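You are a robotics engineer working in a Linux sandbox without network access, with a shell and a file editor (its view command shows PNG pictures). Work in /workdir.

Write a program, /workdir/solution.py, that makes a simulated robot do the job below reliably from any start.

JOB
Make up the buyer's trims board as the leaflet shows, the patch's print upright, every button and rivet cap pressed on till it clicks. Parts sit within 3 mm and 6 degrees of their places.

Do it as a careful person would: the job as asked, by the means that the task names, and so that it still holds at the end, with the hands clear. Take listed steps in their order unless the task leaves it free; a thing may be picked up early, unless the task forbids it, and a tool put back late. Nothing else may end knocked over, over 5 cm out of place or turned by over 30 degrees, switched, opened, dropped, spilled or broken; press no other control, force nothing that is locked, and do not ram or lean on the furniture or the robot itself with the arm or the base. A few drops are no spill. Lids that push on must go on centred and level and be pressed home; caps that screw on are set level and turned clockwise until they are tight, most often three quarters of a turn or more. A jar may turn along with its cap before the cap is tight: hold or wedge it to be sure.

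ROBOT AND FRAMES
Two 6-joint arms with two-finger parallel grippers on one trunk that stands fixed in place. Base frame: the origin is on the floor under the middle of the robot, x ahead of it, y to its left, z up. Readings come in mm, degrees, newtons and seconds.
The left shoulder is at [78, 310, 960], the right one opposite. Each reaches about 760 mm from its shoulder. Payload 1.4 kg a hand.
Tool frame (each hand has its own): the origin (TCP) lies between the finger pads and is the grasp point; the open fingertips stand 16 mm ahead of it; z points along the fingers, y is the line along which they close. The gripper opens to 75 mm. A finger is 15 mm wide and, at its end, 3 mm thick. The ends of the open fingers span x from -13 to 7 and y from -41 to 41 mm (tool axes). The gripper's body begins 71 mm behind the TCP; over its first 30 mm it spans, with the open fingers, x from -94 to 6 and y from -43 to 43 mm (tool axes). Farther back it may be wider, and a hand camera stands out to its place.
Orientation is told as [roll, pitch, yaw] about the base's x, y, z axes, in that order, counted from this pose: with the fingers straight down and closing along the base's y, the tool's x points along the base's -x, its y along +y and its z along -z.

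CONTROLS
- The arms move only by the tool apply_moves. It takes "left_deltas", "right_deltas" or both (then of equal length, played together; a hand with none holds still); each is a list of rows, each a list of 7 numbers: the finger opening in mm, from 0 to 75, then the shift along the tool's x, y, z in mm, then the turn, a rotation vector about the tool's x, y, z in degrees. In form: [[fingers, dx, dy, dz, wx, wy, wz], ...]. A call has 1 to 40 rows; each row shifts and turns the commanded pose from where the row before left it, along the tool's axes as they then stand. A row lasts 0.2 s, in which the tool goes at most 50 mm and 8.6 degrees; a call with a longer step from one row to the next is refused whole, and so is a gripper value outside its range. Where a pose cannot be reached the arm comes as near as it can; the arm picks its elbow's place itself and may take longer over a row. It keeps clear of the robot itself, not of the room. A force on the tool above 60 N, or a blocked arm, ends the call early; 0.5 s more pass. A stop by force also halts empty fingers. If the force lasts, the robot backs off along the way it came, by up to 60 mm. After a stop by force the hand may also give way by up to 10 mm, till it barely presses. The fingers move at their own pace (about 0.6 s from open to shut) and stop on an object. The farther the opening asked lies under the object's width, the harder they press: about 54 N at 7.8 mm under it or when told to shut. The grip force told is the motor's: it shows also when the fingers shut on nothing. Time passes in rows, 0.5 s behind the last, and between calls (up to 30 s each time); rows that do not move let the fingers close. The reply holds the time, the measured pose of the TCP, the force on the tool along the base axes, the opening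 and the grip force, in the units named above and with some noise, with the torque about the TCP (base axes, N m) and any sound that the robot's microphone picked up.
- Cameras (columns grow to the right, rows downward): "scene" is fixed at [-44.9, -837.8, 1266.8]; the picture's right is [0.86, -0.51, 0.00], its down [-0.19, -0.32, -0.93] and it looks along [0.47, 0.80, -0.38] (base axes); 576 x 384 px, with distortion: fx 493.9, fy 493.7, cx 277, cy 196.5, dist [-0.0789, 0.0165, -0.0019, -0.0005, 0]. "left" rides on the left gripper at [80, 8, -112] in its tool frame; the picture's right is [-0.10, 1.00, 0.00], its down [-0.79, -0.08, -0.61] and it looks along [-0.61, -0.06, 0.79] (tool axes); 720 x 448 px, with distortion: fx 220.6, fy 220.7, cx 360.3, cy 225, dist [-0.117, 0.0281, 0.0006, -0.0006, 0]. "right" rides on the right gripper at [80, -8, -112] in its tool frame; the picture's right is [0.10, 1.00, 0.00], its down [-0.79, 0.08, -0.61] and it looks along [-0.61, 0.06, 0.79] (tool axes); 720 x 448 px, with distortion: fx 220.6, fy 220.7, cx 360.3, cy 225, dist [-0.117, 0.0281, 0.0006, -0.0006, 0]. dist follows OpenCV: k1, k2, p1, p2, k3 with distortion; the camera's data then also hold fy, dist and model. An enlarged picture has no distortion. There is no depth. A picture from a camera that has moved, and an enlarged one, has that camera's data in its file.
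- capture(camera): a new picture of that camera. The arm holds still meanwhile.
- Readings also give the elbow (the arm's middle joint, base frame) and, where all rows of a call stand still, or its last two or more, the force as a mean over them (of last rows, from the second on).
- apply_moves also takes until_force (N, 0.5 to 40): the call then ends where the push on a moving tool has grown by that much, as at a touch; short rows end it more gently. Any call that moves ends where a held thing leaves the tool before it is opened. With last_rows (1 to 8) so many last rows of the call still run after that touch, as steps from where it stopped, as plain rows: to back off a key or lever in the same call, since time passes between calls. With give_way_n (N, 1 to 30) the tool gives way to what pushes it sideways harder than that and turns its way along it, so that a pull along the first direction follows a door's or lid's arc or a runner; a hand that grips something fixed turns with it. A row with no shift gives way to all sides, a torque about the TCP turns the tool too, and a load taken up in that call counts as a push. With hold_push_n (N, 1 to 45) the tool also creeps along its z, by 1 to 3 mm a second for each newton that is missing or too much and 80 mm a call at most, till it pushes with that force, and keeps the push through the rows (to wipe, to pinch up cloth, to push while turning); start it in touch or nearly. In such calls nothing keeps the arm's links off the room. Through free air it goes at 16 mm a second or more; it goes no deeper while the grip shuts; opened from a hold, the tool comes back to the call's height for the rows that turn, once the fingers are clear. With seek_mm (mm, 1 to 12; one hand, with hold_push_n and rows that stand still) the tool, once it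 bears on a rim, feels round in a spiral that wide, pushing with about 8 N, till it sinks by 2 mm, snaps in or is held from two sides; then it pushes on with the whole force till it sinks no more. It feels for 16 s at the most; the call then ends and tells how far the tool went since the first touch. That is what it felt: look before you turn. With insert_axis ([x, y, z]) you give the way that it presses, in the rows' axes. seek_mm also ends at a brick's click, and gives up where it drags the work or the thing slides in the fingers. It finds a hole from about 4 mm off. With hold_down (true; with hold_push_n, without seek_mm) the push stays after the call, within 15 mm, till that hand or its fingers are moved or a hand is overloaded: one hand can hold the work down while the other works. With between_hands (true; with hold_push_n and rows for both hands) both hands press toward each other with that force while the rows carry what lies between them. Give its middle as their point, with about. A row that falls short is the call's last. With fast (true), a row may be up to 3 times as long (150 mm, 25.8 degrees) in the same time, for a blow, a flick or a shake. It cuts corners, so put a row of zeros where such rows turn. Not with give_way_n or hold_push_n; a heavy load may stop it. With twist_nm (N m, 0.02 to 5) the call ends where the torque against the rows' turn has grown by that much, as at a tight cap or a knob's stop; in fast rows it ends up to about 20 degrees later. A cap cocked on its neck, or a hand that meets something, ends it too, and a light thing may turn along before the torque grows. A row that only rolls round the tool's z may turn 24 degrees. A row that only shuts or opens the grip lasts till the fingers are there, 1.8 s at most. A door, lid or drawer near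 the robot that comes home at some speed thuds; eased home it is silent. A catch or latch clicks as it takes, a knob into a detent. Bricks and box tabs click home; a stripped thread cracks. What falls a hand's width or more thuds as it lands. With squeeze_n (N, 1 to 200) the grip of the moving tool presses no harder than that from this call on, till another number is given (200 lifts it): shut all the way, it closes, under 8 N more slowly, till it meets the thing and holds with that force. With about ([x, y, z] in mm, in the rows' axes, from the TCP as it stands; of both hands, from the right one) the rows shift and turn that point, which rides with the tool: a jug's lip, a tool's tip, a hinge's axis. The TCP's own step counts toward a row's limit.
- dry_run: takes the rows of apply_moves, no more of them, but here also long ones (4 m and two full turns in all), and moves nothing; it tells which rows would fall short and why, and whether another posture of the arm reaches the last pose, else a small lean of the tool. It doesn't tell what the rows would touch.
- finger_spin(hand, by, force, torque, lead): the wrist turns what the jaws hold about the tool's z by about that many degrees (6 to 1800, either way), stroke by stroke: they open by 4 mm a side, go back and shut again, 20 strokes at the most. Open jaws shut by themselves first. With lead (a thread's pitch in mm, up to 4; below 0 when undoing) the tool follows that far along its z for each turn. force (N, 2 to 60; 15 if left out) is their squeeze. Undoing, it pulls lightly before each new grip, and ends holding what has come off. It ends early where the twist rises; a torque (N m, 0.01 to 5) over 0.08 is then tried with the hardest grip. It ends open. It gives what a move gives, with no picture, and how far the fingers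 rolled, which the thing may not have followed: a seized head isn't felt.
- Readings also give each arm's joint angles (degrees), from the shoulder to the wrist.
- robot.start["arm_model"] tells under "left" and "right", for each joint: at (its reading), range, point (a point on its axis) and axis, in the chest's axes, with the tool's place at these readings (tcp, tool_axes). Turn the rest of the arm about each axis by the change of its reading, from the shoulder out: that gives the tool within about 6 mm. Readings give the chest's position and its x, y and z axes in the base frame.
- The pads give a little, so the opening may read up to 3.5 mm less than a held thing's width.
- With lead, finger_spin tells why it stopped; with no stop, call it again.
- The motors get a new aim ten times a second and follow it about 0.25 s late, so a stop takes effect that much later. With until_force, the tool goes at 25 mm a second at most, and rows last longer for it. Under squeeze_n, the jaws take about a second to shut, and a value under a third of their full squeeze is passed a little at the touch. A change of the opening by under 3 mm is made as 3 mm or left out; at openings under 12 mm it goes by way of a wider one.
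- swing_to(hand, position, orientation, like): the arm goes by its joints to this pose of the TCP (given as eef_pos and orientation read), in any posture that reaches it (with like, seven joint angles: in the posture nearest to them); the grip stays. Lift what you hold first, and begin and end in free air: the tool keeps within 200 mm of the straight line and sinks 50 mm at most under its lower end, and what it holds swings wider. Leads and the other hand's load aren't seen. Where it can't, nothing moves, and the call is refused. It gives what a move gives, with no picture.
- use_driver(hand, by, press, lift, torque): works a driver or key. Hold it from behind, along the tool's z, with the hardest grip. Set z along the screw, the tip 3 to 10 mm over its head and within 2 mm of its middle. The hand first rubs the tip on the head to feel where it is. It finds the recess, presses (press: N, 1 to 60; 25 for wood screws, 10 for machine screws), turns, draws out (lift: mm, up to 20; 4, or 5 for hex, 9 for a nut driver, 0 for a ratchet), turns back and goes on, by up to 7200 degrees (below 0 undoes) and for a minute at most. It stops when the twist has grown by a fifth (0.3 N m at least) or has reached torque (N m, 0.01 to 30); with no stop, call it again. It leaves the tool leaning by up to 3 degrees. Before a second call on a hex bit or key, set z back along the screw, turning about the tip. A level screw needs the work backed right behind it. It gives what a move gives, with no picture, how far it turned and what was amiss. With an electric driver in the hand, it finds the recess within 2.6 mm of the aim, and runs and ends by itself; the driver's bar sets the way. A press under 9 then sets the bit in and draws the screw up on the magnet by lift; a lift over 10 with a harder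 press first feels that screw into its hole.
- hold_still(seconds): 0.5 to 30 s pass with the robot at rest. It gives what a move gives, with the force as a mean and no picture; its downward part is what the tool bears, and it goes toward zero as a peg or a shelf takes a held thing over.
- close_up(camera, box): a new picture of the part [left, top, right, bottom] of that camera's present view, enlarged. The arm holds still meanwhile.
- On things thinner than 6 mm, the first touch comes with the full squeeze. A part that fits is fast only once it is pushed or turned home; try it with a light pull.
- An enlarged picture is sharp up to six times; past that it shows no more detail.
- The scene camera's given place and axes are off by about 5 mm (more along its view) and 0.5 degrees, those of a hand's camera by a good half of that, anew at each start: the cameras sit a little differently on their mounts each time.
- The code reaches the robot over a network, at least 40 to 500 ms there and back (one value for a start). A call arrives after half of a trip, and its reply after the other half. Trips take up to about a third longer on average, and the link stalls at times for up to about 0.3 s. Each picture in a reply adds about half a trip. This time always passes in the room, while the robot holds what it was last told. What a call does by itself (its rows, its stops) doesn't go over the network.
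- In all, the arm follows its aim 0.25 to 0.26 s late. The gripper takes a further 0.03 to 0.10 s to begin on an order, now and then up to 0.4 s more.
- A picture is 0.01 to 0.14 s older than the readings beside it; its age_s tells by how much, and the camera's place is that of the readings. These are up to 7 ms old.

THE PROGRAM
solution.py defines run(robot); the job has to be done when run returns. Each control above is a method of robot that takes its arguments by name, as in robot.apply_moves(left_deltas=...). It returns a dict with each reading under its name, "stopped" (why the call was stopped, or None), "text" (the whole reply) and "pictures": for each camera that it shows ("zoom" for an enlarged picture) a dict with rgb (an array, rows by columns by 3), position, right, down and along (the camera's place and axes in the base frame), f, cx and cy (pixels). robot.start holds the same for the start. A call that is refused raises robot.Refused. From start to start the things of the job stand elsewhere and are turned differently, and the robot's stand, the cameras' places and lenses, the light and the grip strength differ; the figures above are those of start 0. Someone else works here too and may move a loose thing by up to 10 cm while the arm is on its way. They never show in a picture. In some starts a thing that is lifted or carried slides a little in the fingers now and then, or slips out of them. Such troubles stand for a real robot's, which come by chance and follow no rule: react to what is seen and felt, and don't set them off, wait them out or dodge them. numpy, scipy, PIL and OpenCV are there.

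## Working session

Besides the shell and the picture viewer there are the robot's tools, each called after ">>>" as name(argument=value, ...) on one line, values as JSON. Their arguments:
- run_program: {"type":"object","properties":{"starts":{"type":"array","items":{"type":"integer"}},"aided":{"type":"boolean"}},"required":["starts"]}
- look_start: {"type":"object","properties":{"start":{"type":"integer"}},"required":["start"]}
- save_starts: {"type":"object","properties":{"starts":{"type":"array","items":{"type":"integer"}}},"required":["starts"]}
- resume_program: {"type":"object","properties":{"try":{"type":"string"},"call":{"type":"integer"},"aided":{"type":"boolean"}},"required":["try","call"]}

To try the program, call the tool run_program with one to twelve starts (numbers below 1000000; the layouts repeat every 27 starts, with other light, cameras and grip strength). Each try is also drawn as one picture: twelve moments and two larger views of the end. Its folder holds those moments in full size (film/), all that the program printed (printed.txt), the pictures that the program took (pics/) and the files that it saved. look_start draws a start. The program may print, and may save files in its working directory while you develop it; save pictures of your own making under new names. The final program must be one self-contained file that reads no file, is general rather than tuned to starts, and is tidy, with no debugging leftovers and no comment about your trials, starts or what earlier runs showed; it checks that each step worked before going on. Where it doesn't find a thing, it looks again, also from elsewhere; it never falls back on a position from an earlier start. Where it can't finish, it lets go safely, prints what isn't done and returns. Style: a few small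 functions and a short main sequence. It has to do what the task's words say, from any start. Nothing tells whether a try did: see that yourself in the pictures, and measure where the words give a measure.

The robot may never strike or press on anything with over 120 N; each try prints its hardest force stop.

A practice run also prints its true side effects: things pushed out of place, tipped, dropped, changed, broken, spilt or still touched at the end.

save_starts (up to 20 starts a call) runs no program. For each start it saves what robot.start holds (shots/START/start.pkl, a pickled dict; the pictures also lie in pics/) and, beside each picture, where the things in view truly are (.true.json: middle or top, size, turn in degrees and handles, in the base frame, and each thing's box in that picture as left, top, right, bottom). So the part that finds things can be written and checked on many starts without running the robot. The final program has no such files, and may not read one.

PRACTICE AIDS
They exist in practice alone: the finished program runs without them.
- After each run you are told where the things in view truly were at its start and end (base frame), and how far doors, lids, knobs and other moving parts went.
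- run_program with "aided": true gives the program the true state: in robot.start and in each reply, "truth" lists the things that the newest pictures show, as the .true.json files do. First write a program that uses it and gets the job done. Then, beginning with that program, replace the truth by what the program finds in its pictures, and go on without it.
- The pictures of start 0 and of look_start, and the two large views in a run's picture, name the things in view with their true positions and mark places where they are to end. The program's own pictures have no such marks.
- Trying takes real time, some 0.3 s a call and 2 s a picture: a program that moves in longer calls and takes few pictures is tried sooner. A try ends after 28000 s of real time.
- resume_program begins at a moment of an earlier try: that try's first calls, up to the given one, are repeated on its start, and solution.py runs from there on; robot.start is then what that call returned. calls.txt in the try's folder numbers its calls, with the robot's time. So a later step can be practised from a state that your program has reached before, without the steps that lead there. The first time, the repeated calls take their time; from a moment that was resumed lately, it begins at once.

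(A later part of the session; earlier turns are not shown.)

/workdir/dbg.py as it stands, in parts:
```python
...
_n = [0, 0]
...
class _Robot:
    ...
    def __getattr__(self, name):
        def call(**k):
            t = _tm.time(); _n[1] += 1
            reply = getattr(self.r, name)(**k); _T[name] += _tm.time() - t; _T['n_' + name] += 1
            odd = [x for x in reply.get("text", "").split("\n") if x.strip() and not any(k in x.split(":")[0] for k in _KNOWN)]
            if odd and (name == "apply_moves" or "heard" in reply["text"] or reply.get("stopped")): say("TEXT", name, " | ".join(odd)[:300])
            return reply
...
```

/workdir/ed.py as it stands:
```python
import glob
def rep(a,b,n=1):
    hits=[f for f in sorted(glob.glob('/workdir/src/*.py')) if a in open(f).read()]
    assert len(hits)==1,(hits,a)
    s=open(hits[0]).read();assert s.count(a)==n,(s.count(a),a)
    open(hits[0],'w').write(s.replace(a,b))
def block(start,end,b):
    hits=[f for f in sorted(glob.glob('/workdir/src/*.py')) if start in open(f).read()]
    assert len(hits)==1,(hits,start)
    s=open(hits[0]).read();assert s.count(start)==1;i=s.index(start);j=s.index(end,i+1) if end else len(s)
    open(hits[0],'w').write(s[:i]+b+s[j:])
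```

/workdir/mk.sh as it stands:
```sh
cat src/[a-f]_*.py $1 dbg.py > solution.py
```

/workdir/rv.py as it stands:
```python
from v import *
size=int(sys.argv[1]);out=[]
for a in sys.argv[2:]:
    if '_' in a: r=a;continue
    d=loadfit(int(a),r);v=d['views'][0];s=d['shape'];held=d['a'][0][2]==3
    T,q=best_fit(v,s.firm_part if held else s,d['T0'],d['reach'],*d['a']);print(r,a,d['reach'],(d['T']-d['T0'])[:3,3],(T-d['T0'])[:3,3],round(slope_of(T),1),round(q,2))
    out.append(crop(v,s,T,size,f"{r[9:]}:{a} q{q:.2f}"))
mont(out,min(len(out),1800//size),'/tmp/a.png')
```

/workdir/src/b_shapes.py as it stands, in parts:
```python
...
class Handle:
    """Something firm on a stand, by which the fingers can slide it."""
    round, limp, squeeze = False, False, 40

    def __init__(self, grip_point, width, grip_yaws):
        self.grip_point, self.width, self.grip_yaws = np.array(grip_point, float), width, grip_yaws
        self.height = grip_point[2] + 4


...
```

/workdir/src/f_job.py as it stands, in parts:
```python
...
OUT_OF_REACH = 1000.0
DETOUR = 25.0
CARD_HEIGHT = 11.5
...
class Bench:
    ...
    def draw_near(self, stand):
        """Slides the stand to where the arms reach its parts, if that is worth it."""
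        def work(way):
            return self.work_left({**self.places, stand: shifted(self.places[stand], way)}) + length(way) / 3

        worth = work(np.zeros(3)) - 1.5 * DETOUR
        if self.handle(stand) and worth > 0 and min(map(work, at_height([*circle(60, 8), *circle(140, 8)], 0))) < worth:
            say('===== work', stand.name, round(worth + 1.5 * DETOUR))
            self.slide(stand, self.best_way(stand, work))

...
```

View /workdir/runs/037_start22/film.png

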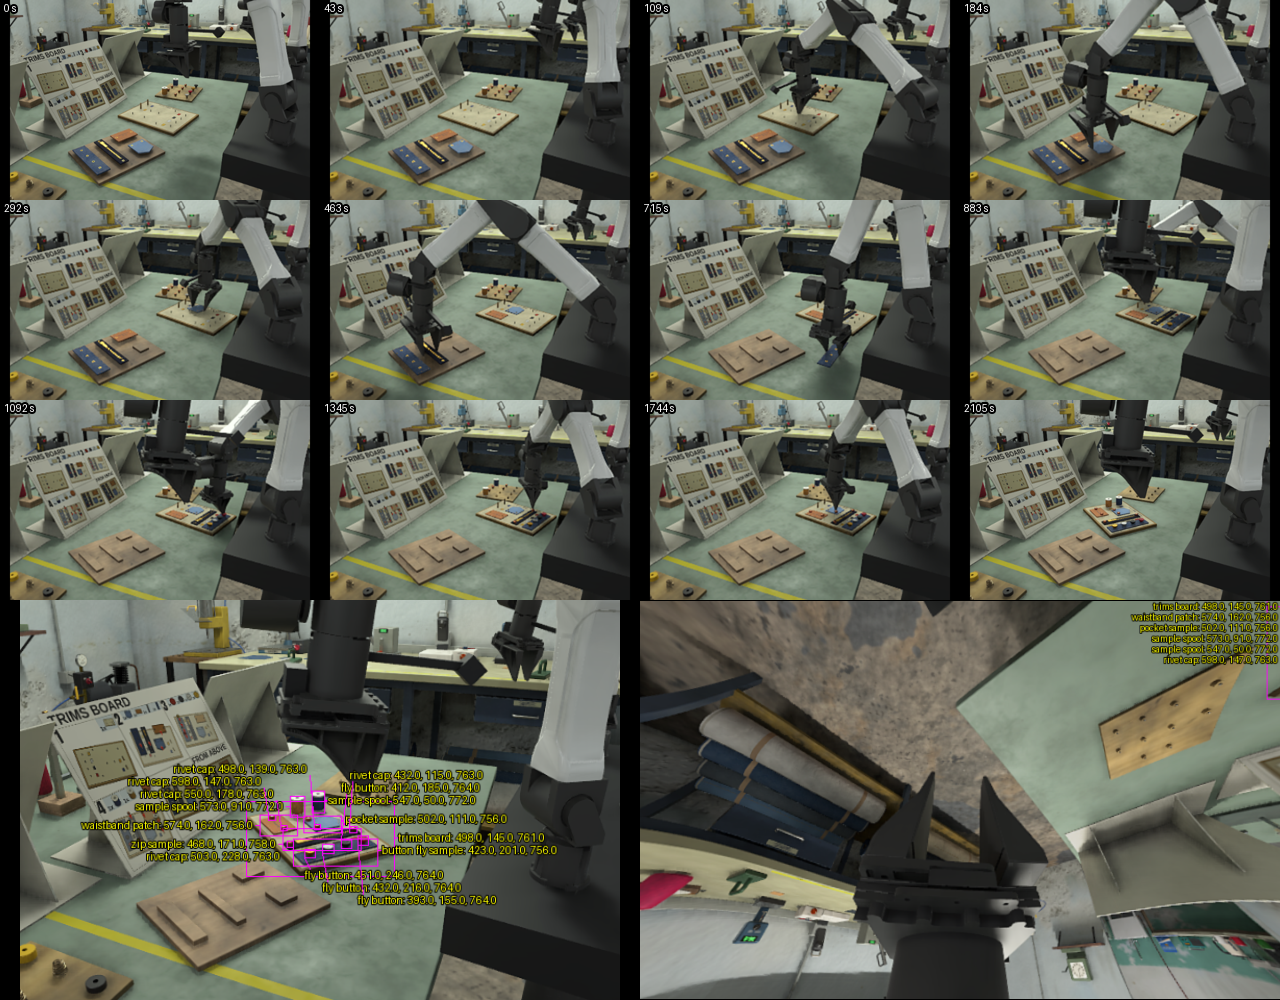

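```bash
cd /workdir && python3 - <<'E'
from ed import *
rep("round, limp, squeeze = False, False, 40","round, limp, squeeze = False, False, 18")
rep("DETOUR = 25.0","DETOUR = 35.0")
rep("work(np.zeros(3)) - 1.5 * DETOUR","work(np.zeros(3)) - DETOUR")
rep("round(worth + 1.5 * DETOUR)","round(worth + DETOUR)")
s=open('dbg.py').read()
s=s.replace("t = _tm.time(); _n[1] += 1\n","t = _tm.time(); _n[1] += 1\n            if _n[1] > 1700: raise RuntimeError('too many calls')\n")
open('dbg.py','w').write(s)
E
sh mk.sh; python3 plan1.py 18 22 | cut -c1-150;  python3 rv.py 440 037_start20 72 76 035_start16 42 037_start24 21
```

```text
18 427/13 <t[-60 -60]t10> L5>L5 L0!31 L10>L5 L20>L5 R5 R5 R5 R5 R20 R10 R25 R30!22 R15 R20 R30 R25 10
22 499/-5 <t[-120  -60]t10> L5>L5 L0!27 L10>L5 L15>R5 R15 R10 R5 R5 R20 R15 R25 R30 R25 R25 R30 R25 12
037_start20 72 10.0 [  1.69  -2.5  -42.02] [-1.57  0.11 -0.27] 0.7 0.99
037_start20 76 8 [ 32.21   9.13 -56.92] [0. 0. 0.] 0.4 -1
035_start16 42 12 [-55.84  -3.1   43.65] [1.76 0.68 0.9 ] 0.2 0.79
037_start24 21 8 [ 0.19 -0.1   0.17] [-0.18 -1.07  0.37] 5.8 0.94
```

>>> run_program(starts=[13,16,20,24,14,6,10,0,3,4,7,23])

```text
start 13: the program ran to its end; ended at 1827 s after 990 calls; force stops 0; side effects: none; picture: runs/038_start13/film.png
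truly, at the start (base frame, mm): trims board middle [502.0, 105.0, 762.0], turned -87.0 degrees; button fly sample middle [542.0, 484.0, 762.0], turned -127.0 degrees; zip sample middle [503.0, 433.0, 764.0], turned -127.0 degrees; waistband patch middle [493.0, 335.0, 762.0], turned -127.0 degrees; pocket sample middle [422.0, 390.0, 762.0], turned -127.0 degrees; sample spool middle [576.0, -143.0, 770.0], turned -112.0 degrees; sample spool middle [520.0, -282.0, 770.0], turned -112.0 degrees; fly button middle [436.0, -195.0, 766.0], turned -112.0 degrees; fly button middle [474.0, -102.0, 766.0], turned -112.0 degrees; fly button middle [418.0, -241.0, 766.0], turned -112.0 degrees; fly button middle [455.0, -148.0, 766.0], turned -112.0 degrees; rivet cap middle [469.0, -261.0, 765.0], turned -112.0 degrees; rivet board middle [501.0, -194.0, 753.0], turned -112.0 degrees; sample rest middle [491.0, 417.0, 752.0], turned -127.0 degrees
truly, at the end (base frame, mm): trims board middle [503.0, 109.0, 762.0], turned -80.0 degrees; button fly sample middle [491.0, 202.0, 757.0], turned -79.0 degrees; zip sample middle [501.0, 148.0, 759.0], turned -80.0 degrees; waistband patch middle [567.0, 65.0, 757.0], turned -79.0 degrees; pocket sample middle [478.0, 84.0, 757.0], turned -82.0 degrees; sample spool middle [513.0, 17.0, 773.0], turned -77.0 degrees; sample spool middle [466.0, 8.0, 773.0], turned -56.0 degrees; fly button middle [545.0, 212.0, 765.0], turned -66.0 degrees; fly button middle [510.0, 205.0, 765.0], turned -79.0 degrees; fly button middle [474.0, 199.0, 765.0], turned -54.0 degrees; fly button middle [439.0, 193.0, 765.0], turned -66.0 degrees; rivet cap middle [568.0, 161.0, 764.0], turned -77.0 degrees; rivet cap middle [436.0, 137.0, 764.0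], turned -58.0 degrees; rivet cap middle [562.0, 92.0, 764.0], turned -68.0 degrees; rivet cap middle [572.0, 36.0, 764.0], turned -67.0 degrees; rivet cap middle [498.0, 105.0, 764.0], turned -72.0 degrees
The board is made up.

start 16: the program ran to its end; ended at 1851 s after 904 calls; force stops 0; side effects: none; picture: runs/038_start16/film.png
truly, at the start (base frame, mm): trims board middle [450.0, 56.0, 751.0], turned -88.0 degrees; button fly sample middle [587.0, 426.0, 751.0], turned -95.0 degrees; zip sample middle [582.0, 361.0, 753.0], turned -95.0 degrees; waistband patch middle [627.0, 273.0, 751.0], turned -95.0 degrees; pocket sample middle [532.0, 280.0, 751.0], turned -95.0 degrees; sample spool middle [638.0, -228.0, 759.0], turned -126.0 degrees; sample spool middle [550.0, -349.0, 759.0], turned -126.0 degrees; fly button middle [490.0, -244.0, 754.0], turned -126.0 degrees; fly button middle [549.0, -163.0, 754.0], turned -126.0 degrees; fly button middle [461.0, -285.0, 754.0], turned -126.0 degrees; fly button middle [520.0, -204.0, 754.0], turned -126.0 degrees; rivet board middle [553.0, -259.0, 742.0], turned -126.0 degrees; sample rest middle [580.0, 341.0, 740.0], turned -95.0 degrees
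truly, at the end (base frame, mm): trims board middle [453.0, 54.0, 751.0], turned -97.0 degrees; button fly sample middle [470.0, 147.0, 746.0], turned -97.0 degrees; zip sample middle [463.0, 93.0, 748.0], turned -97.0 degrees; waistband patch middle [501.0, -6.0, 746.0], turned -97.0 degrees; pocket sample middle [419.0, 37.0, 746.0], turned -96.0 degrees; sample spool middle [436.0, -37.0, 762.0], turned -106.0 degrees; sample spool middle [388.0, -31.0, 762.0], turned -96.0 degrees; fly button middle [523.0, 141.0, 753.0], turned -94.0 degrees; fly button middle [488.0, 145.0, 753.0], turned -100.0 degrees; fly button middle [452.0, 149.0, 753.0], turned -82.0 degrees; fly button middle [416.0, 153.0, 753.0], turned -90.0 degrees; rivet cap middle [530.0, 86.0, 752.0], turned -101.0 degrees; rivet cap middle [397.0, 101.0, 752.0], turned -86.0 degrees; rivet cap middle [505.0, 22.0, 752.0], turned -99.0 degrees; rivet cap middle [498.0, -35.0, 752.0], turned -96.0 degrees; rivet cap middle [447.0, 52.0, 752.0], turned -78.0 degrees
The board is made up.

start 20: the program ran to its end; ended at 1659 s after 1013 calls; force stops 0; side effects: none; picture: runs/038_start20/film.png
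truly, at the start (base frame, mm): trims board middle [450.0, -10.0, 761.0], turned 13.0 degrees; button fly sample middle [448.0, 344.0, 761.0], turned -86.0 degrees; zip sample middle [452.0, 279.0, 763.0], turned -86.0 degrees; waistband patch middle [511.0, 199.0, 761.0], turned -86.0 degrees; pocket sample middle [417.0, 192.0, 761.0], turned -86.0 degrees; sample spool middle [584.0, -214.0, 769.0], turned -104.0 degrees; sample spool middle [549.0, -359.0, 769.0], turned -104.0 degrees; fly button middle [454.0, -285.0, 764.0], turned -104.0 degrees; fly button middle [477.0, -188.0, 764.0], turned -104.0 degrees; fly button middle [442.0, -333.0, 764.0], turned -104.0 degrees; fly button middle [465.0, -236.0, 764.0], turned -104.0 degrees; rivet board middle [518.0, -275.0, 752.0], turned -104.0 degrees; sample rest middle [454.0, 259.0, 751.0], turned -86.0 degrees
truly, at the end (base frame, mm): trims board middle [451.0, -7.0, 761.0], turned 14.0 degrees; button fly sample middle [358.0, -24.0, 756.0], turned 14.0 degrees; zip sample middle [410.0, -12.0, 758.0], turned 14.0 degrees; waistband patch middle [490.0, 59.0, 756.0], turned 13.0 degrees; pocket sample middle [477.0, -30.0, 756.0], turned 12.0 degrees; sample spool middle [542.0, 10.0, 772.0], turned -80.0 degrees; sample spool middle [553.0, -37.0, 772.0], turned -67.0 degrees; fly button middle [345.0, 29.0, 764.0], turned -56.0 degrees; fly button middle [354.0, -6.0, 764.0], turned -75.0 degrees; fly button middle [362.0, -41.0, 764.0], turned -56.0 degrees; fly button middle [371.0, -76.0, 764.0], turned -75.0 degrees; rivet cap middle [395.0, 54.0, 763.0], turned -64.0 degrees; rivet cap middle [427.0, -76.0, 763.0], turned -70.0 degrees; rivet cap middle [463.0, 53.0, 763.0], turned -58.0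 degrees; rivet cap middle [519.0, 66.0, 763.0], turned -49.0 degrees; rivet cap middle [455.0, -12.0, 763.0], turned -69.0 degrees
The board is made up.

start 24: the program ran to its end; ended at 1988 s after 1128 calls; force stops 1, the hardest at 60 N; side effects: none; picture: runs/038_start24/film.png
truly, at the start (base frame, mm): trims board middle [457.0, 30.0, 752.0], turned 22.0 degrees; button fly sample middle [434.0, 385.0, 752.0], turned -71.0 degrees; zip sample middle [456.0, 324.0, 754.0], turned -71.0 degrees; waistband patch middle [533.0, 262.0, 752.0], turned -71.0 degrees; pocket sample middle [444.0, 231.0, 752.0], turned -71.0 degrees; sample spool middle [588.0, -168.0, 760.0], turned -85.0 degrees; sample spool middle [601.0, -318.0, 760.0], turned -85.0 degrees; fly button middle [487.0, -277.0, 756.0], turned -85.0 degrees; fly button middle [479.0, -178.0, 756.0], turned -85.0 degrees; fly button middle [492.0, -327.0, 756.0], turned -85.0 degrees; fly button middle [483.0, -228.0, 756.0], turned -85.0 degrees; rivet cap middle [542.0, -273.0, 755.0], turned -85.0 degrees; rivet cap middle [546.0, -323.0, 755.0], turned -85.0 degrees; rivet board middle [545.0, -247.0, 743.0], turned -85.0 degrees; sample rest middle [462.0, 305.0, 742.0], turned -71.0 degrees
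truly, at the end (base frame, mm): trims board middle [445.0, 24.0, 752.0], turned 22.0 degrees; button fly sample middle [355.0, -5.0, 747.0], turned 21.0 degrees; zip sample middle [405.0, 15.0, 749.0], turned 22.0 degrees; waistband patch middle [475.0, 96.0, 747.0], turned 22.0 degrees; pocket sample middle [475.0, 5.0, 747.0], turned 22.0 degrees; sample spool middle [532.0, 53.0, 763.0], turned -65.0 degrees; sample spool middle [550.0, 8.0, 763.0], turned -51.0 degrees; fly button middle [335.0, 45.0, 755.0], turned -37.0 degrees; fly button middle [349.0, 12.0, 755.0], turned -56.0 degrees; fly button middle [362.0, -22.0, 755.0], turned -38.0 degrees; fly button middle [375.0, -55.0, 755.0], turned -61.0 degrees; rivet cap middle [381.0, 77.0, 754.0], turned -53.0 degrees; rivet cap middle [430.0, -47.0, 754.0], turned -53.0 degrees; rivet cap middle [449.0, 85.0, 754.0], turned -37.0 degrees; rivet cap middle [450.0, 20.0, 754.0], turned -54.0 degrees; rivet cap middle [485.0, 34.0, 754.0], turned -47.0 degrees
The board is made up.

start 14: the program ran to its end; ended at 1823 s after 1046 calls; force stops 0; side effects: none; picture: runs/038_start14/film.png
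truly, at the start (base frame, mm): trims board middle [543.0, -37.0, 767.0], turned 89.0 degrees; button fly sample middle [646.0, 337.0, 767.0], turned -103.0 degrees; zip sample middle [631.0, 274.0, 769.0], turned -103.0 degrees; waistband patch middle [663.0, 180.0, 767.0], turned -103.0 degrees; pocket sample middle [570.0, 202.0, 767.0], turned -103.0 degrees; sample spool middle [541.0, -233.0, 775.0], turned -75.0 degrees; sample spool middle [580.0, -377.0, 775.0], turned -75.0 degrees; fly button middle [461.0, -358.0, 770.0], turned -75.0 degrees; fly button middle [435.0, -261.0, 770.0], turned -75.0 degrees; fly button middle [474.0, -406.0, 770.0], turned -75.0 degrees; fly button middle [448.0, -310.0, 770.0], turned -75.0 degrees; rivet board middle [512.0, -318.0, 758.0], turned -75.0 degrees
truly, at the end (base frame, mm): trims board middle [538.0, -24.0, 767.0], turned 92.0 degrees; button fly sample middle [536.0, -118.0, 762.0], turned 92.0 degrees; zip sample middle [533.0, -65.0, 764.0], turned 92.0 degrees; waistband patch middle [482.0, 29.0, 762.0], turned 92.0 degrees; pocket sample middle [566.0, -2.0, 762.0], turned 92.0 degrees; sample spool middle [541.0, 69.0, 778.0], turned -37.0 degrees; sample spool middle [589.0, 70.0, 778.0], turned -22.0 degrees; fly button middle [482.0, -120.0, 770.0], turned -33.0 degrees; fly button middle [518.0, -119.0, 770.0], turned -53.0 degrees; fly button middle [554.0, -117.0, 770.0], turned -33.0 degrees; fly button middle [590.0, -116.0, 770.0], turned -51.0 degrees; rivet cap middle [467.0, -66.0, 769.0], turned -40.0 degrees; rivet cap middle [601.0, -61.0, 769.0], turned -46.0 degrees; rivet cap middle [482.0, 1.0, 769.0], turned -23.0 degrees; rivet cap middle [480.0, 58.0, 769.0], turned -16.0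 degrees; rivet cap middle [544.0, -21.0, 769.0], turned -41.0 degrees
The board is made up.

start 6: the program ran to its end; ended at 1481 s after 830 calls; force stops 0; side effects: none; picture: runs/038_start6/film.png
truly, at the start (base frame, mm): trims board middle [520.0, 43.0, 760.0], turned 147.0 degrees; button fly sample middle [581.0, 398.0, 760.0], turned -113.0 degrees; zip sample middle [555.0, 338.0, 762.0], turned -113.0 degrees; waistband patch middle [571.0, 240.0, 760.0], turned -113.0 degrees; pocket sample middle [484.0, 277.0, 760.0], turned -113.0 degrees; sample spool middle [441.0, -151.0, 768.0], turned -87.0 degrees; sample spool middle [450.0, -300.0, 768.0], turned -87.0 degrees; fly button middle [337.0, -257.0, 764.0], turned -87.0 degrees; fly button middle [331.0, -157.0, 764.0], turned -87.0 degrees; fly button middle [340.0, -307.0, 764.0], turned -87.0 degrees; fly button middle [334.0, -207.0, 764.0], turned -87.0 degrees; rivet cap middle [386.0, -154.0, 763.0], turned -87.0 degrees; rivet cap middle [389.0, -204.0, 763.0], turned -87.0 degrees; rivet cap middle [392.0, -254.0, 763.0], turned -87.0 degrees; rivet cap middle [395.0, -304.0, 763.0], turned -87.0 degrees; rivet board middle [395.0, -229.0, 751.0], turned -87.0 degrees
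truly, at the end (base frame, mm): trims board middle [521.0, 50.0, 760.0], turned 151.0 degrees; button fly sample middle [601.0, 0.0, 755.0], turned 151.0 degrees; zip sample middle [553.0, 26.0, 757.0], turned 151.0 degrees; waistband patch middle [447.0, 28.0, 755.0], turned 151.0 degrees; pocket sample middle [516.0, 87.0, 755.0], turned 152.0 degrees; sample spool middle [443.0, 99.0, 771.0], turned -49.0 degrees; sample spool middle [466.0, 142.0, 771.0], turned -27.0 degrees; fly button middle [575.0, -47.0, 763.0], turned -61.0 degrees; fly button middle [592.0, -16.0, 763.0], turned -82.0 degrees; fly button middle [610.0, 16.0, 763.0], turned -47.0 degrees; fly button middle [627.0, 47.0, 763.0], turned -66.0 degrees; rivet cap middle [521.0, -33.0, 762.0], turned -69.0 degrees; rivet cap middle [586.0, 85.0, 762.0], turned -58.0 degrees; rivet cap middle [472.0, 15.0, 762.0], turned -45.0 degrees; rivet cap middle [422.0, 42.0, 762.0], turned -24.0 degrees; rivet cap middle [522.0, 57.0, 762.0], turned -58.0 degrees
The board is made up.

start 10: the program ran to its end; ended at 2162 s after 1137 calls; force stops 0; side effects: none; picture: runs/038_start10/film.png
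truly, at the start (base frame, mm): trims board middle [544.0, -25.0, 763.0], turned -105.0 degrees; button fly sample middle [630.0, 327.0, 763.0], turned -108.0 degrees; zip sample middle [610.0, 265.0, 765.0], turned -108.0 degrees; waistband patch middle [633.0, 169.0, 763.0], turned -108.0 degrees; pocket sample middle [543.0, 199.0, 763.0], turned -108.0 degrees; sample spool middle [543.0, -277.0, 771.0], turned -116.0 degrees; sample spool middle [478.0, -413.0, 771.0], turned -116.0 degrees; fly button middle [401.0, -320.0, 766.0], turned -116.0 degrees; fly button middle [444.0, -230.0, 766.0], turned -116.0 degrees; fly button middle [379.0, -365.0, 766.0], turned -116.0 degrees; fly button middle [422.0, -275.0, 766.0], turned -116.0 degrees; rivet cap middle [450.0, -344.0, 765.0], turned -116.0 degrees; rivet cap middle [429.0, -389.0, 765.0], turned -116.0 degrees; rivet board middle [466.0, -324.0, 754.0], turned -116.0 degrees; sample rest middle [603.0, 246.0, 752.0], turned -108.0 degrees
truly, at the end (base frame, mm): trims board middle [545.0, -16.0, 763.0], turned -117.0 degrees; button fly sample middle [593.0, 66.0, 758.0], turned -116.0 degrees; zip sample middle [568.0, 17.0, 760.0], turned -116.0 degrees; waistband patch middle [569.0, -90.0, 758.0], turned -117.0 degrees; pocket sample middle [510.0, -22.0, 758.0], turned -118.0 degrees; sample spool middle [498.0, -95.0, 774.0], turned -101.0 degrees; sample spool middle [455.0, -73.0, 774.0], turned -76.0 degrees; fly button middle [641.0, 42.0, 765.0], turned -86.0 degrees; fly button middle [609.0, 58.0, 765.0], turned -97.0 degrees; fly button middle [577.0, 74.0, 765.0], turned -69.0 degrees; fly button middle [544.0, 90.0, 765.0], turned -83.0 degrees; rivet cap middle [628.0, -13.0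, 764.0], turned -100.0 degrees; rivet cap middle [509.0, 48.0, 764.0], turned -77.0 degrees; rivet cap middle [582.0, -64.0, 764.0], turned -89.0 degrees; rivet cap middle [557.0, -115.0, 764.0], turned -88.0 degrees; rivet cap middle [538.0, -16.0, 764.0], turned -79.0 degrees
The board is made up.

start 0: the program ran to its end; ended at 1415 s after 888 calls; force stops 0; side effects: none; picture: runs/038_start0/film.png
truly, at the start (base frame, mm): trims board middle [541.0, 96.0, 761.0], turned -95.0 degrees; button fly sample middle [490.0, 488.0, 761.0], turned -70.0 degrees; zip sample middle [512.0, 427.0, 763.0], turned -70.0 degrees; waistband patch middle [590.0, 366.0, 761.0], turned -70.0 degrees; pocket sample middle [504.0, 335.0, 761.0], turned -70.0 degrees; sample spool middle [526.0, -124.0, 769.0], turned -101.0 degrees; sample spool middle [498.0, -272.0, 769.0], turned -101.0 degrees; fly button middle [399.0, -203.0, 764.0], turned -101.0 degrees; fly button middle [418.0, -104.0, 764.0], turned -101.0 degrees; fly button middle [390.0, -252.0, 764.0], turned -101.0 degrees; fly button middle [408.0, -154.0, 764.0], turned -101.0 degrees; rivet cap middle [472.0, -114.0, 763.0], turned -101.0 degrees; rivet cap middle [463.0, -164.0, 763.0], turned -101.0 degrees; rivet cap middle [453.0, -213.0, 763.0], turned -101.0 degrees; rivet cap middle [444.0, -262.0, 763.0], turned -101.0 degrees; rivet cap middle [517.0, -174.0, 763.0], turned -101.0 degrees
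truly, at the end (base frame, mm): trims board middle [550.0, 99.0, 761.0], turned -79.0 degrees; button fly sample middle [537.0, 192.0, 756.0], turned -79.0 degrees; zip sample middle [549.0, 139.0, 758.0], turned -79.0 degrees; waistband patch middle [615.0, 55.0, 756.0], turned -79.0 degrees; pocket sample middle [526.0, 73.0, 756.0], turned -80.0 degrees; sample spool middle [562.0, 8.0, 772.0], turned -62.0 degrees; sample spool middle [515.0, -2.0, 772.0], turned -41.0 degrees; fly button middle [591.0, 203.0, 764.0], turned -47.0 degrees; fly button middle [556.0, 196.0, 764.0], turned -59.0 degrees; fly button middle [520.0, 189.0, 764.0], turned -31.0 degrees; fly button middle [485.0, 182.0, 764.0], turned -45.0 degrees; rivet cap middle [614.0, 152.0, 764.0], turned -60.0 degrees; rivet cap middle [482.0, 127.0, 762.0], turned -42.0 degrees; rivet cap middle [610.0, 84.0, 762.0], turned -50.0 degrees; rivet cap middle [621.0, 28.0, 762.0], turned -48.0 degrees; rivet cap middle [545.0, 95.0, 762.0], turned -63.0 degrees
The board is made up.

start 3: the program ran to its end; ended at 1508 s after 1700 calls; force stops 0; side effects: none; picture: runs/038_start3/film.png
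truly, at the start (base frame, mm): trims board middle [590.0, -61.0, 750.0], turned -93.0 degrees; button fly sample middle [549.0, 328.0, 750.0], turned -85.0 degrees; zip sample middle [555.0, 263.0, 752.0], turned -85.0 degrees; waistband patch middle [613.0, 184.0, 750.0], turned -85.0 degrees; pocket sample middle [521.0, 176.0, 750.0], turned -85.0 degrees; sample spool middle [549.0, -286.0, 758.0], turned -93.0 degrees; sample spool middle [540.0, -436.0, 758.0], turned -93.0 degrees; fly button middle [433.0, -380.0, 753.0], turned -93.0 degrees; fly button middle [439.0, -280.0, 753.0], turned -93.0 degrees; fly button middle [430.0, -430.0, 753.0], turned -93.0 degrees; fly button middle [436.0, -330.0, 753.0], turned -93.0 degrees; rivet cap middle [494.0, -283.0, 752.0], turned -93.0 degrees; rivet cap middle [491.0, -333.0, 752.0], turned -93.0 degrees; rivet cap middle [488.0, -383.0, 752.0], turned -93.0 degrees; rivet cap middle [485.0, -433.0, 752.0], turned -93.0 degrees; rivet cap middle [546.0, -336.0, 752.0], turned -93.0 degrees
truly, at the end (base frame, mm): trims board middle [444.0, -13.0, 750.0], turned -93.0 degrees; button fly sample middle [454.0, 80.0, 745.0], turned -93.0 degrees; zip sample middle [451.0, 26.0, 747.0], turned -93.0 degrees; waistband patch middle [496.0, -70.0, 745.0], turned -93.0 degrees; pocket sample middle [412.0, -33.0, 745.0], turned -93.0 degrees; sample spool middle [545.0, -285.0, 758.0], turned -92.0 degrees; sample spool middle [538.0, -435.0, 758.0], turned -92.0 degrees; fly button middle [431.0, -380.0, 753.0], turned -92.0 degrees; fly button middle [473.0, 79.0, 752.0], turned -55.0 degrees; fly button middle [429.0, -430.0, 753.0], turned -92.0 degrees; fly button middle [433.0, -330.0, 753.0], turned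 -92.0 degrees; rivet cap middle [519.0, 23.0, 751.0], turned -60.0 degrees; rivet cap middle [488.0, -333.0, 752.0], turned -92.0 degrees; rivet cap middle [486.0, -383.0, 752.0], turned -92.0 degrees; rivet cap middle [484.0, -433.0, 752.0], turned -92.0 degrees; rivet cap middle [543.0, -335.0, 752.0], turned -92.0 degrees
GIVEN UP the gold button is nowhere to be seen
GIVEN UP the black button is nowhere to be seen
GIVEN UP the red button is nowhere to be seen
GIVEN UP the rivet cap cannot be got home
GIVEN UP the rivet cap is nowhere to be seen
GIVEN UP the rivet cap is nowhere to be seen
GIVEN UP the rivet cap is nowhere to be seen
CRASH ide, position=aim[:3, 3].tolist(), orientation=angles.tolist())
  File "solution.py", line 1331, in call
    if _n[1] > 1700: raise RuntimeError('too many calls')
                     ^^^^^^^^^^^^^^^^^^^^^^^^^^^^^^^^^^^^
RuntimeError: too many calls

start 4: the program ran to its end; ended at 1198 s after 712 calls; force stops 0; side effects: none; picture: runs/038_start4/film.png
truly, at the start (base frame, mm): trims board middle [438.0, 222.0, 762.0], turned -87.0 degrees; button fly sample middle [367.0, 599.0, 762.0], turned -110.0 degrees; zip sample middle [345.0, 538.0, 764.0], turned -110.0 degrees; waistband patch middle [365.0, 441.0, 762.0], turned -110.0 degrees; pocket sample middle [280.0, 473.0, 762.0], turned -110.0 degrees; sample spool middle [473.0, 22.0, 770.0], turned -72.0 degrees; sample spool middle [520.0, -120.0, 770.0], turned -72.0 degrees; fly button middle [400.0, -107.0, 766.0], turned -72.0 degrees; fly button middle [369.0, -12.0, 766.0], turned -72.0 degrees; fly button middle [415.0, -154.0, 766.0], turned -72.0 degrees; fly button middle [384.0, -59.0, 766.0], turned -72.0 degrees; rivet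 cap middle [421.0, 5.0, 765.0], turned -72.0 degrees; rivet cap middle [436.0, -42.0, 765.0], turned -72.0 degrees; rivet cap middle [452.0, -90.0, 765.0], turned -72.0 degrees; rivet cap middle [468.0, -137.0, 765.0], turned -72.0 degrees; rivet cap middle [489.0, -25.0, 765.0], turned -72.0 degrees
truly, at the end (base frame, mm): trims board middle [440.0, 223.0, 762.0], turned -87.0 degrees; button fly sample middle [440.0, 316.0, 757.0], turned -87.0 degrees; zip sample middle [444.0, 264.0, 759.0], turned -87.0 degrees; waistband patch middle [498.0, 172.0, 757.0], turned -87.0 degrees; pocket sample middle [410.0, 199.0, 757.0], turned -87.0 degrees; sample spool middle [440.0, 130.0, 773.0], turned -63.0 degrees; sample spool middle [392.0, 128.0, 773.0], turned -43.0 degrees; fly button middle [494.0, 320.0, 765.0], turned -17.0 degrees; fly button middle [458.0, 318.0, 765.0], turned -22.0 degrees; fly button middle [422.0, 316.0, 765.0], turned -16.0 degrees; fly button middle [387.0, 314.0, 765.0], turned -20.0 degrees; rivet cap middle [511.0, 267.0, 764.0], turned -37.0 degrees; rivet cap middle [377.0, 259.0, 764.0], turned -39.0 degrees; rivet cap middle [496.0, 200.0, 764.0], turned -34.0 degrees; rivet cap middle [500.0, 143.0, 764.0], turned -45.0 degrees; rivet cap middle [434.0, 220.0, 764.0], turned -56.0 degrees
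The board is made up.

start 7: the program ran to its end; ended at 1491 s after 961 calls; force stops 0; side effects: none; picture: runs/038_start7/film.png
truly, at the start (base frame, mm): trims board middle [531.0, 94.0, 753.0], turned -95.0 degrees; button fly sample middle [561.0, 466.0, 753.0], turned -84.0 degrees; zip sample middle [568.0, 402.0, 755.0], turned -84.0 degrees; waistband patch middle [629.0, 324.0, 753.0], turned -84.0 degrees; pocket sample middle [535.0, 314.0, 753.0], turned -84.0 degrees; sample spool middle [586.0, -131.0, 761.0], turned -115.0 degrees; sample spool middle [523.0, -267.0, 761.0], turned -115.0 degrees; fly button middle [444.0, -175.0, 756.0], turned -115.0 degrees; fly button middle [486.0, -85.0, 756.0], turned -115.0 degrees; fly button middle [423.0, -221.0, 756.0], turned -115.0 degrees; fly button middle [465.0, -130.0, 756.0], turned -115.0 degrees; rivet board middle [509.0, -178.0, 744.0], turned -115.0 degrees
truly, at the end (base frame, mm): trims board middle [550.0, 96.0, 753.0], turned -93.0 degrees; button fly sample middle [560.0, 189.0, 748.0], turned -93.0 degrees; zip sample middle [558.0, 135.0, 750.0], turned -93.0 degrees; waistband patch middle [602.0, 37.0, 748.0], turned -93.0 degrees; pocket sample middle [517.0, 74.0, 748.0], turned -92.0 degrees; sample spool middle [539.0, 5.0, 764.0], turned -84.0 degrees; sample spool middle [491.0, 7.0, 764.0], turned -63.0 degrees; fly button middle [614.0, 187.0, 755.0], turned -75.0 degrees; fly button middle [578.0, 189.0, 755.0], turned -78.0 degrees; fly button middle [543.0, 190.0, 755.0], turned -63.0 degrees; fly button middle [507.0, 192.0, 755.0], turned -69.0 degrees; rivet cap middle [625.0, 132.0, 754.0], turned -84.0 degrees; rivet cap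 middle [491.0, 139.0, 754.0], turned -66.0 degrees; rivet cap middle [604.0, 67.0, 754.0], turned -76.0 degrees; rivet cap middle [601.0, 10.0, 754.0], turned -73.0 degrees; rivet cap middle [544.0, 93.0, 754.0], turned -73.0 degrees
The board is made up.

start 23: the program ran to its end; ended at 1820 s after 1105 calls; force stops 1, the hardest at 60 N; side effects: none; picture: runs/038_start23/film.png
truly, at the start (base frame, mm): trims board middle [544.0, 129.0, 754.0], turned -95.0 degrees; button fly sample middle [530.0, 506.0, 754.0], turned -92.0 degrees; zip sample middle [528.0, 441.0, 756.0], turned -92.0 degrees; waistband patch middle [577.0, 356.0, 754.0], turned -92.0 degrees; pocket sample middle [482.0, 359.0, 754.0], turned -92.0 degrees; sample spool middle [602.0, -80.0, 762.0], turned -103.0 degrees; sample spool middle [567.0, -226.0, 762.0], turned -103.0 degrees; fly button middle [472.0, -152.0, 758.0], turned -103.0 degrees; fly button middle [495.0, -55.0, 758.0], turned -103.0 degrees; fly button middle [460.0, -201.0, 758.0], turned -103.0 degrees; fly button middle [484.0, -103.0, 758.0], turned -103.0 degrees; rivet cap middle [549.0, -67.0, 757.0], turned -103.0 degrees; rivet cap middle [537.0, -116.0, 757.0], turned -103.0 degrees; rivet cap middle [526.0, -165.0, 757.0], turned -103.0 degrees; rivet cap middle [514.0, -213.0, 757.0], turned -103.0 degrees; rivet cap middle [591.0, -129.0, 757.0], turned -103.0 degrees
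truly, at the end (base frame, mm): trims board middle [539.0, 127.0, 754.0], turned -94.0 degrees; button fly sample middle [551.0, 220.0, 749.0], turned -93.0 degrees; zip sample middle [548.0, 166.0, 751.0], turned -94.0 degrees; waistband patch middle [590.0, 68.0, 749.0], turned -94.0 degrees; pocket sample middle [508.0, 108.0, 749.0], turned -94.0 degrees; sample spool middle [527.0, 36.0, 765.0], turned -77.0 degrees; sample spool middle [479.0, 39.0, 765.0], turned -55.0 degrees; fly button middle [605.0, 217.0, 757.0], turned -67.0 degrees; fly button middle [569.0, 219.0, 757.0], turned -82.0 degrees; fly button middle [533.0, 222.0, 757.0], turned -53.0 degrees; fly button middle [497.0, 224.0, 757.0], turned -64.0 degrees; rivet cap middle [615.0, 162.0, 756.0], turned -81.0 degrees; rivet cap middle [481.0, 171.0, 756.0], turned -51.0 degrees; rivet cap middle [593.0, 97.0, 756.0], turned -67.0 degrees; rivet cap middle [589.0, 40.0, 756.0], turned -62.0 degrees; rivet cap middle [533.0, 124.0, 756.0], turned -61.0 degrees
The board is made up.
```

```bash
cd /workdir && wc -l src/* && ls runs | tail -30
```

```text
   94 src/a_geom.py
  128 src/b_shapes.py
  213 src/c_vision.py
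  203 src/d_arm.py
  193 src/e_handle.py
  473 src/f_job.py
 1304 total
035_start2
035_start20
035_start5
035_start6
035_start8
036_start5
037_start1
037_start11
037_start13
037_start14
037_start16
037_start20
037_start21
037_start22
037_start24
037_start25
037_start26
037_start5
038_start0
038_start10
038_start13
038_start14
038_start16
038_start20
038_start23
038_start24
038_start3
038_start4
038_start6
038_start7
```

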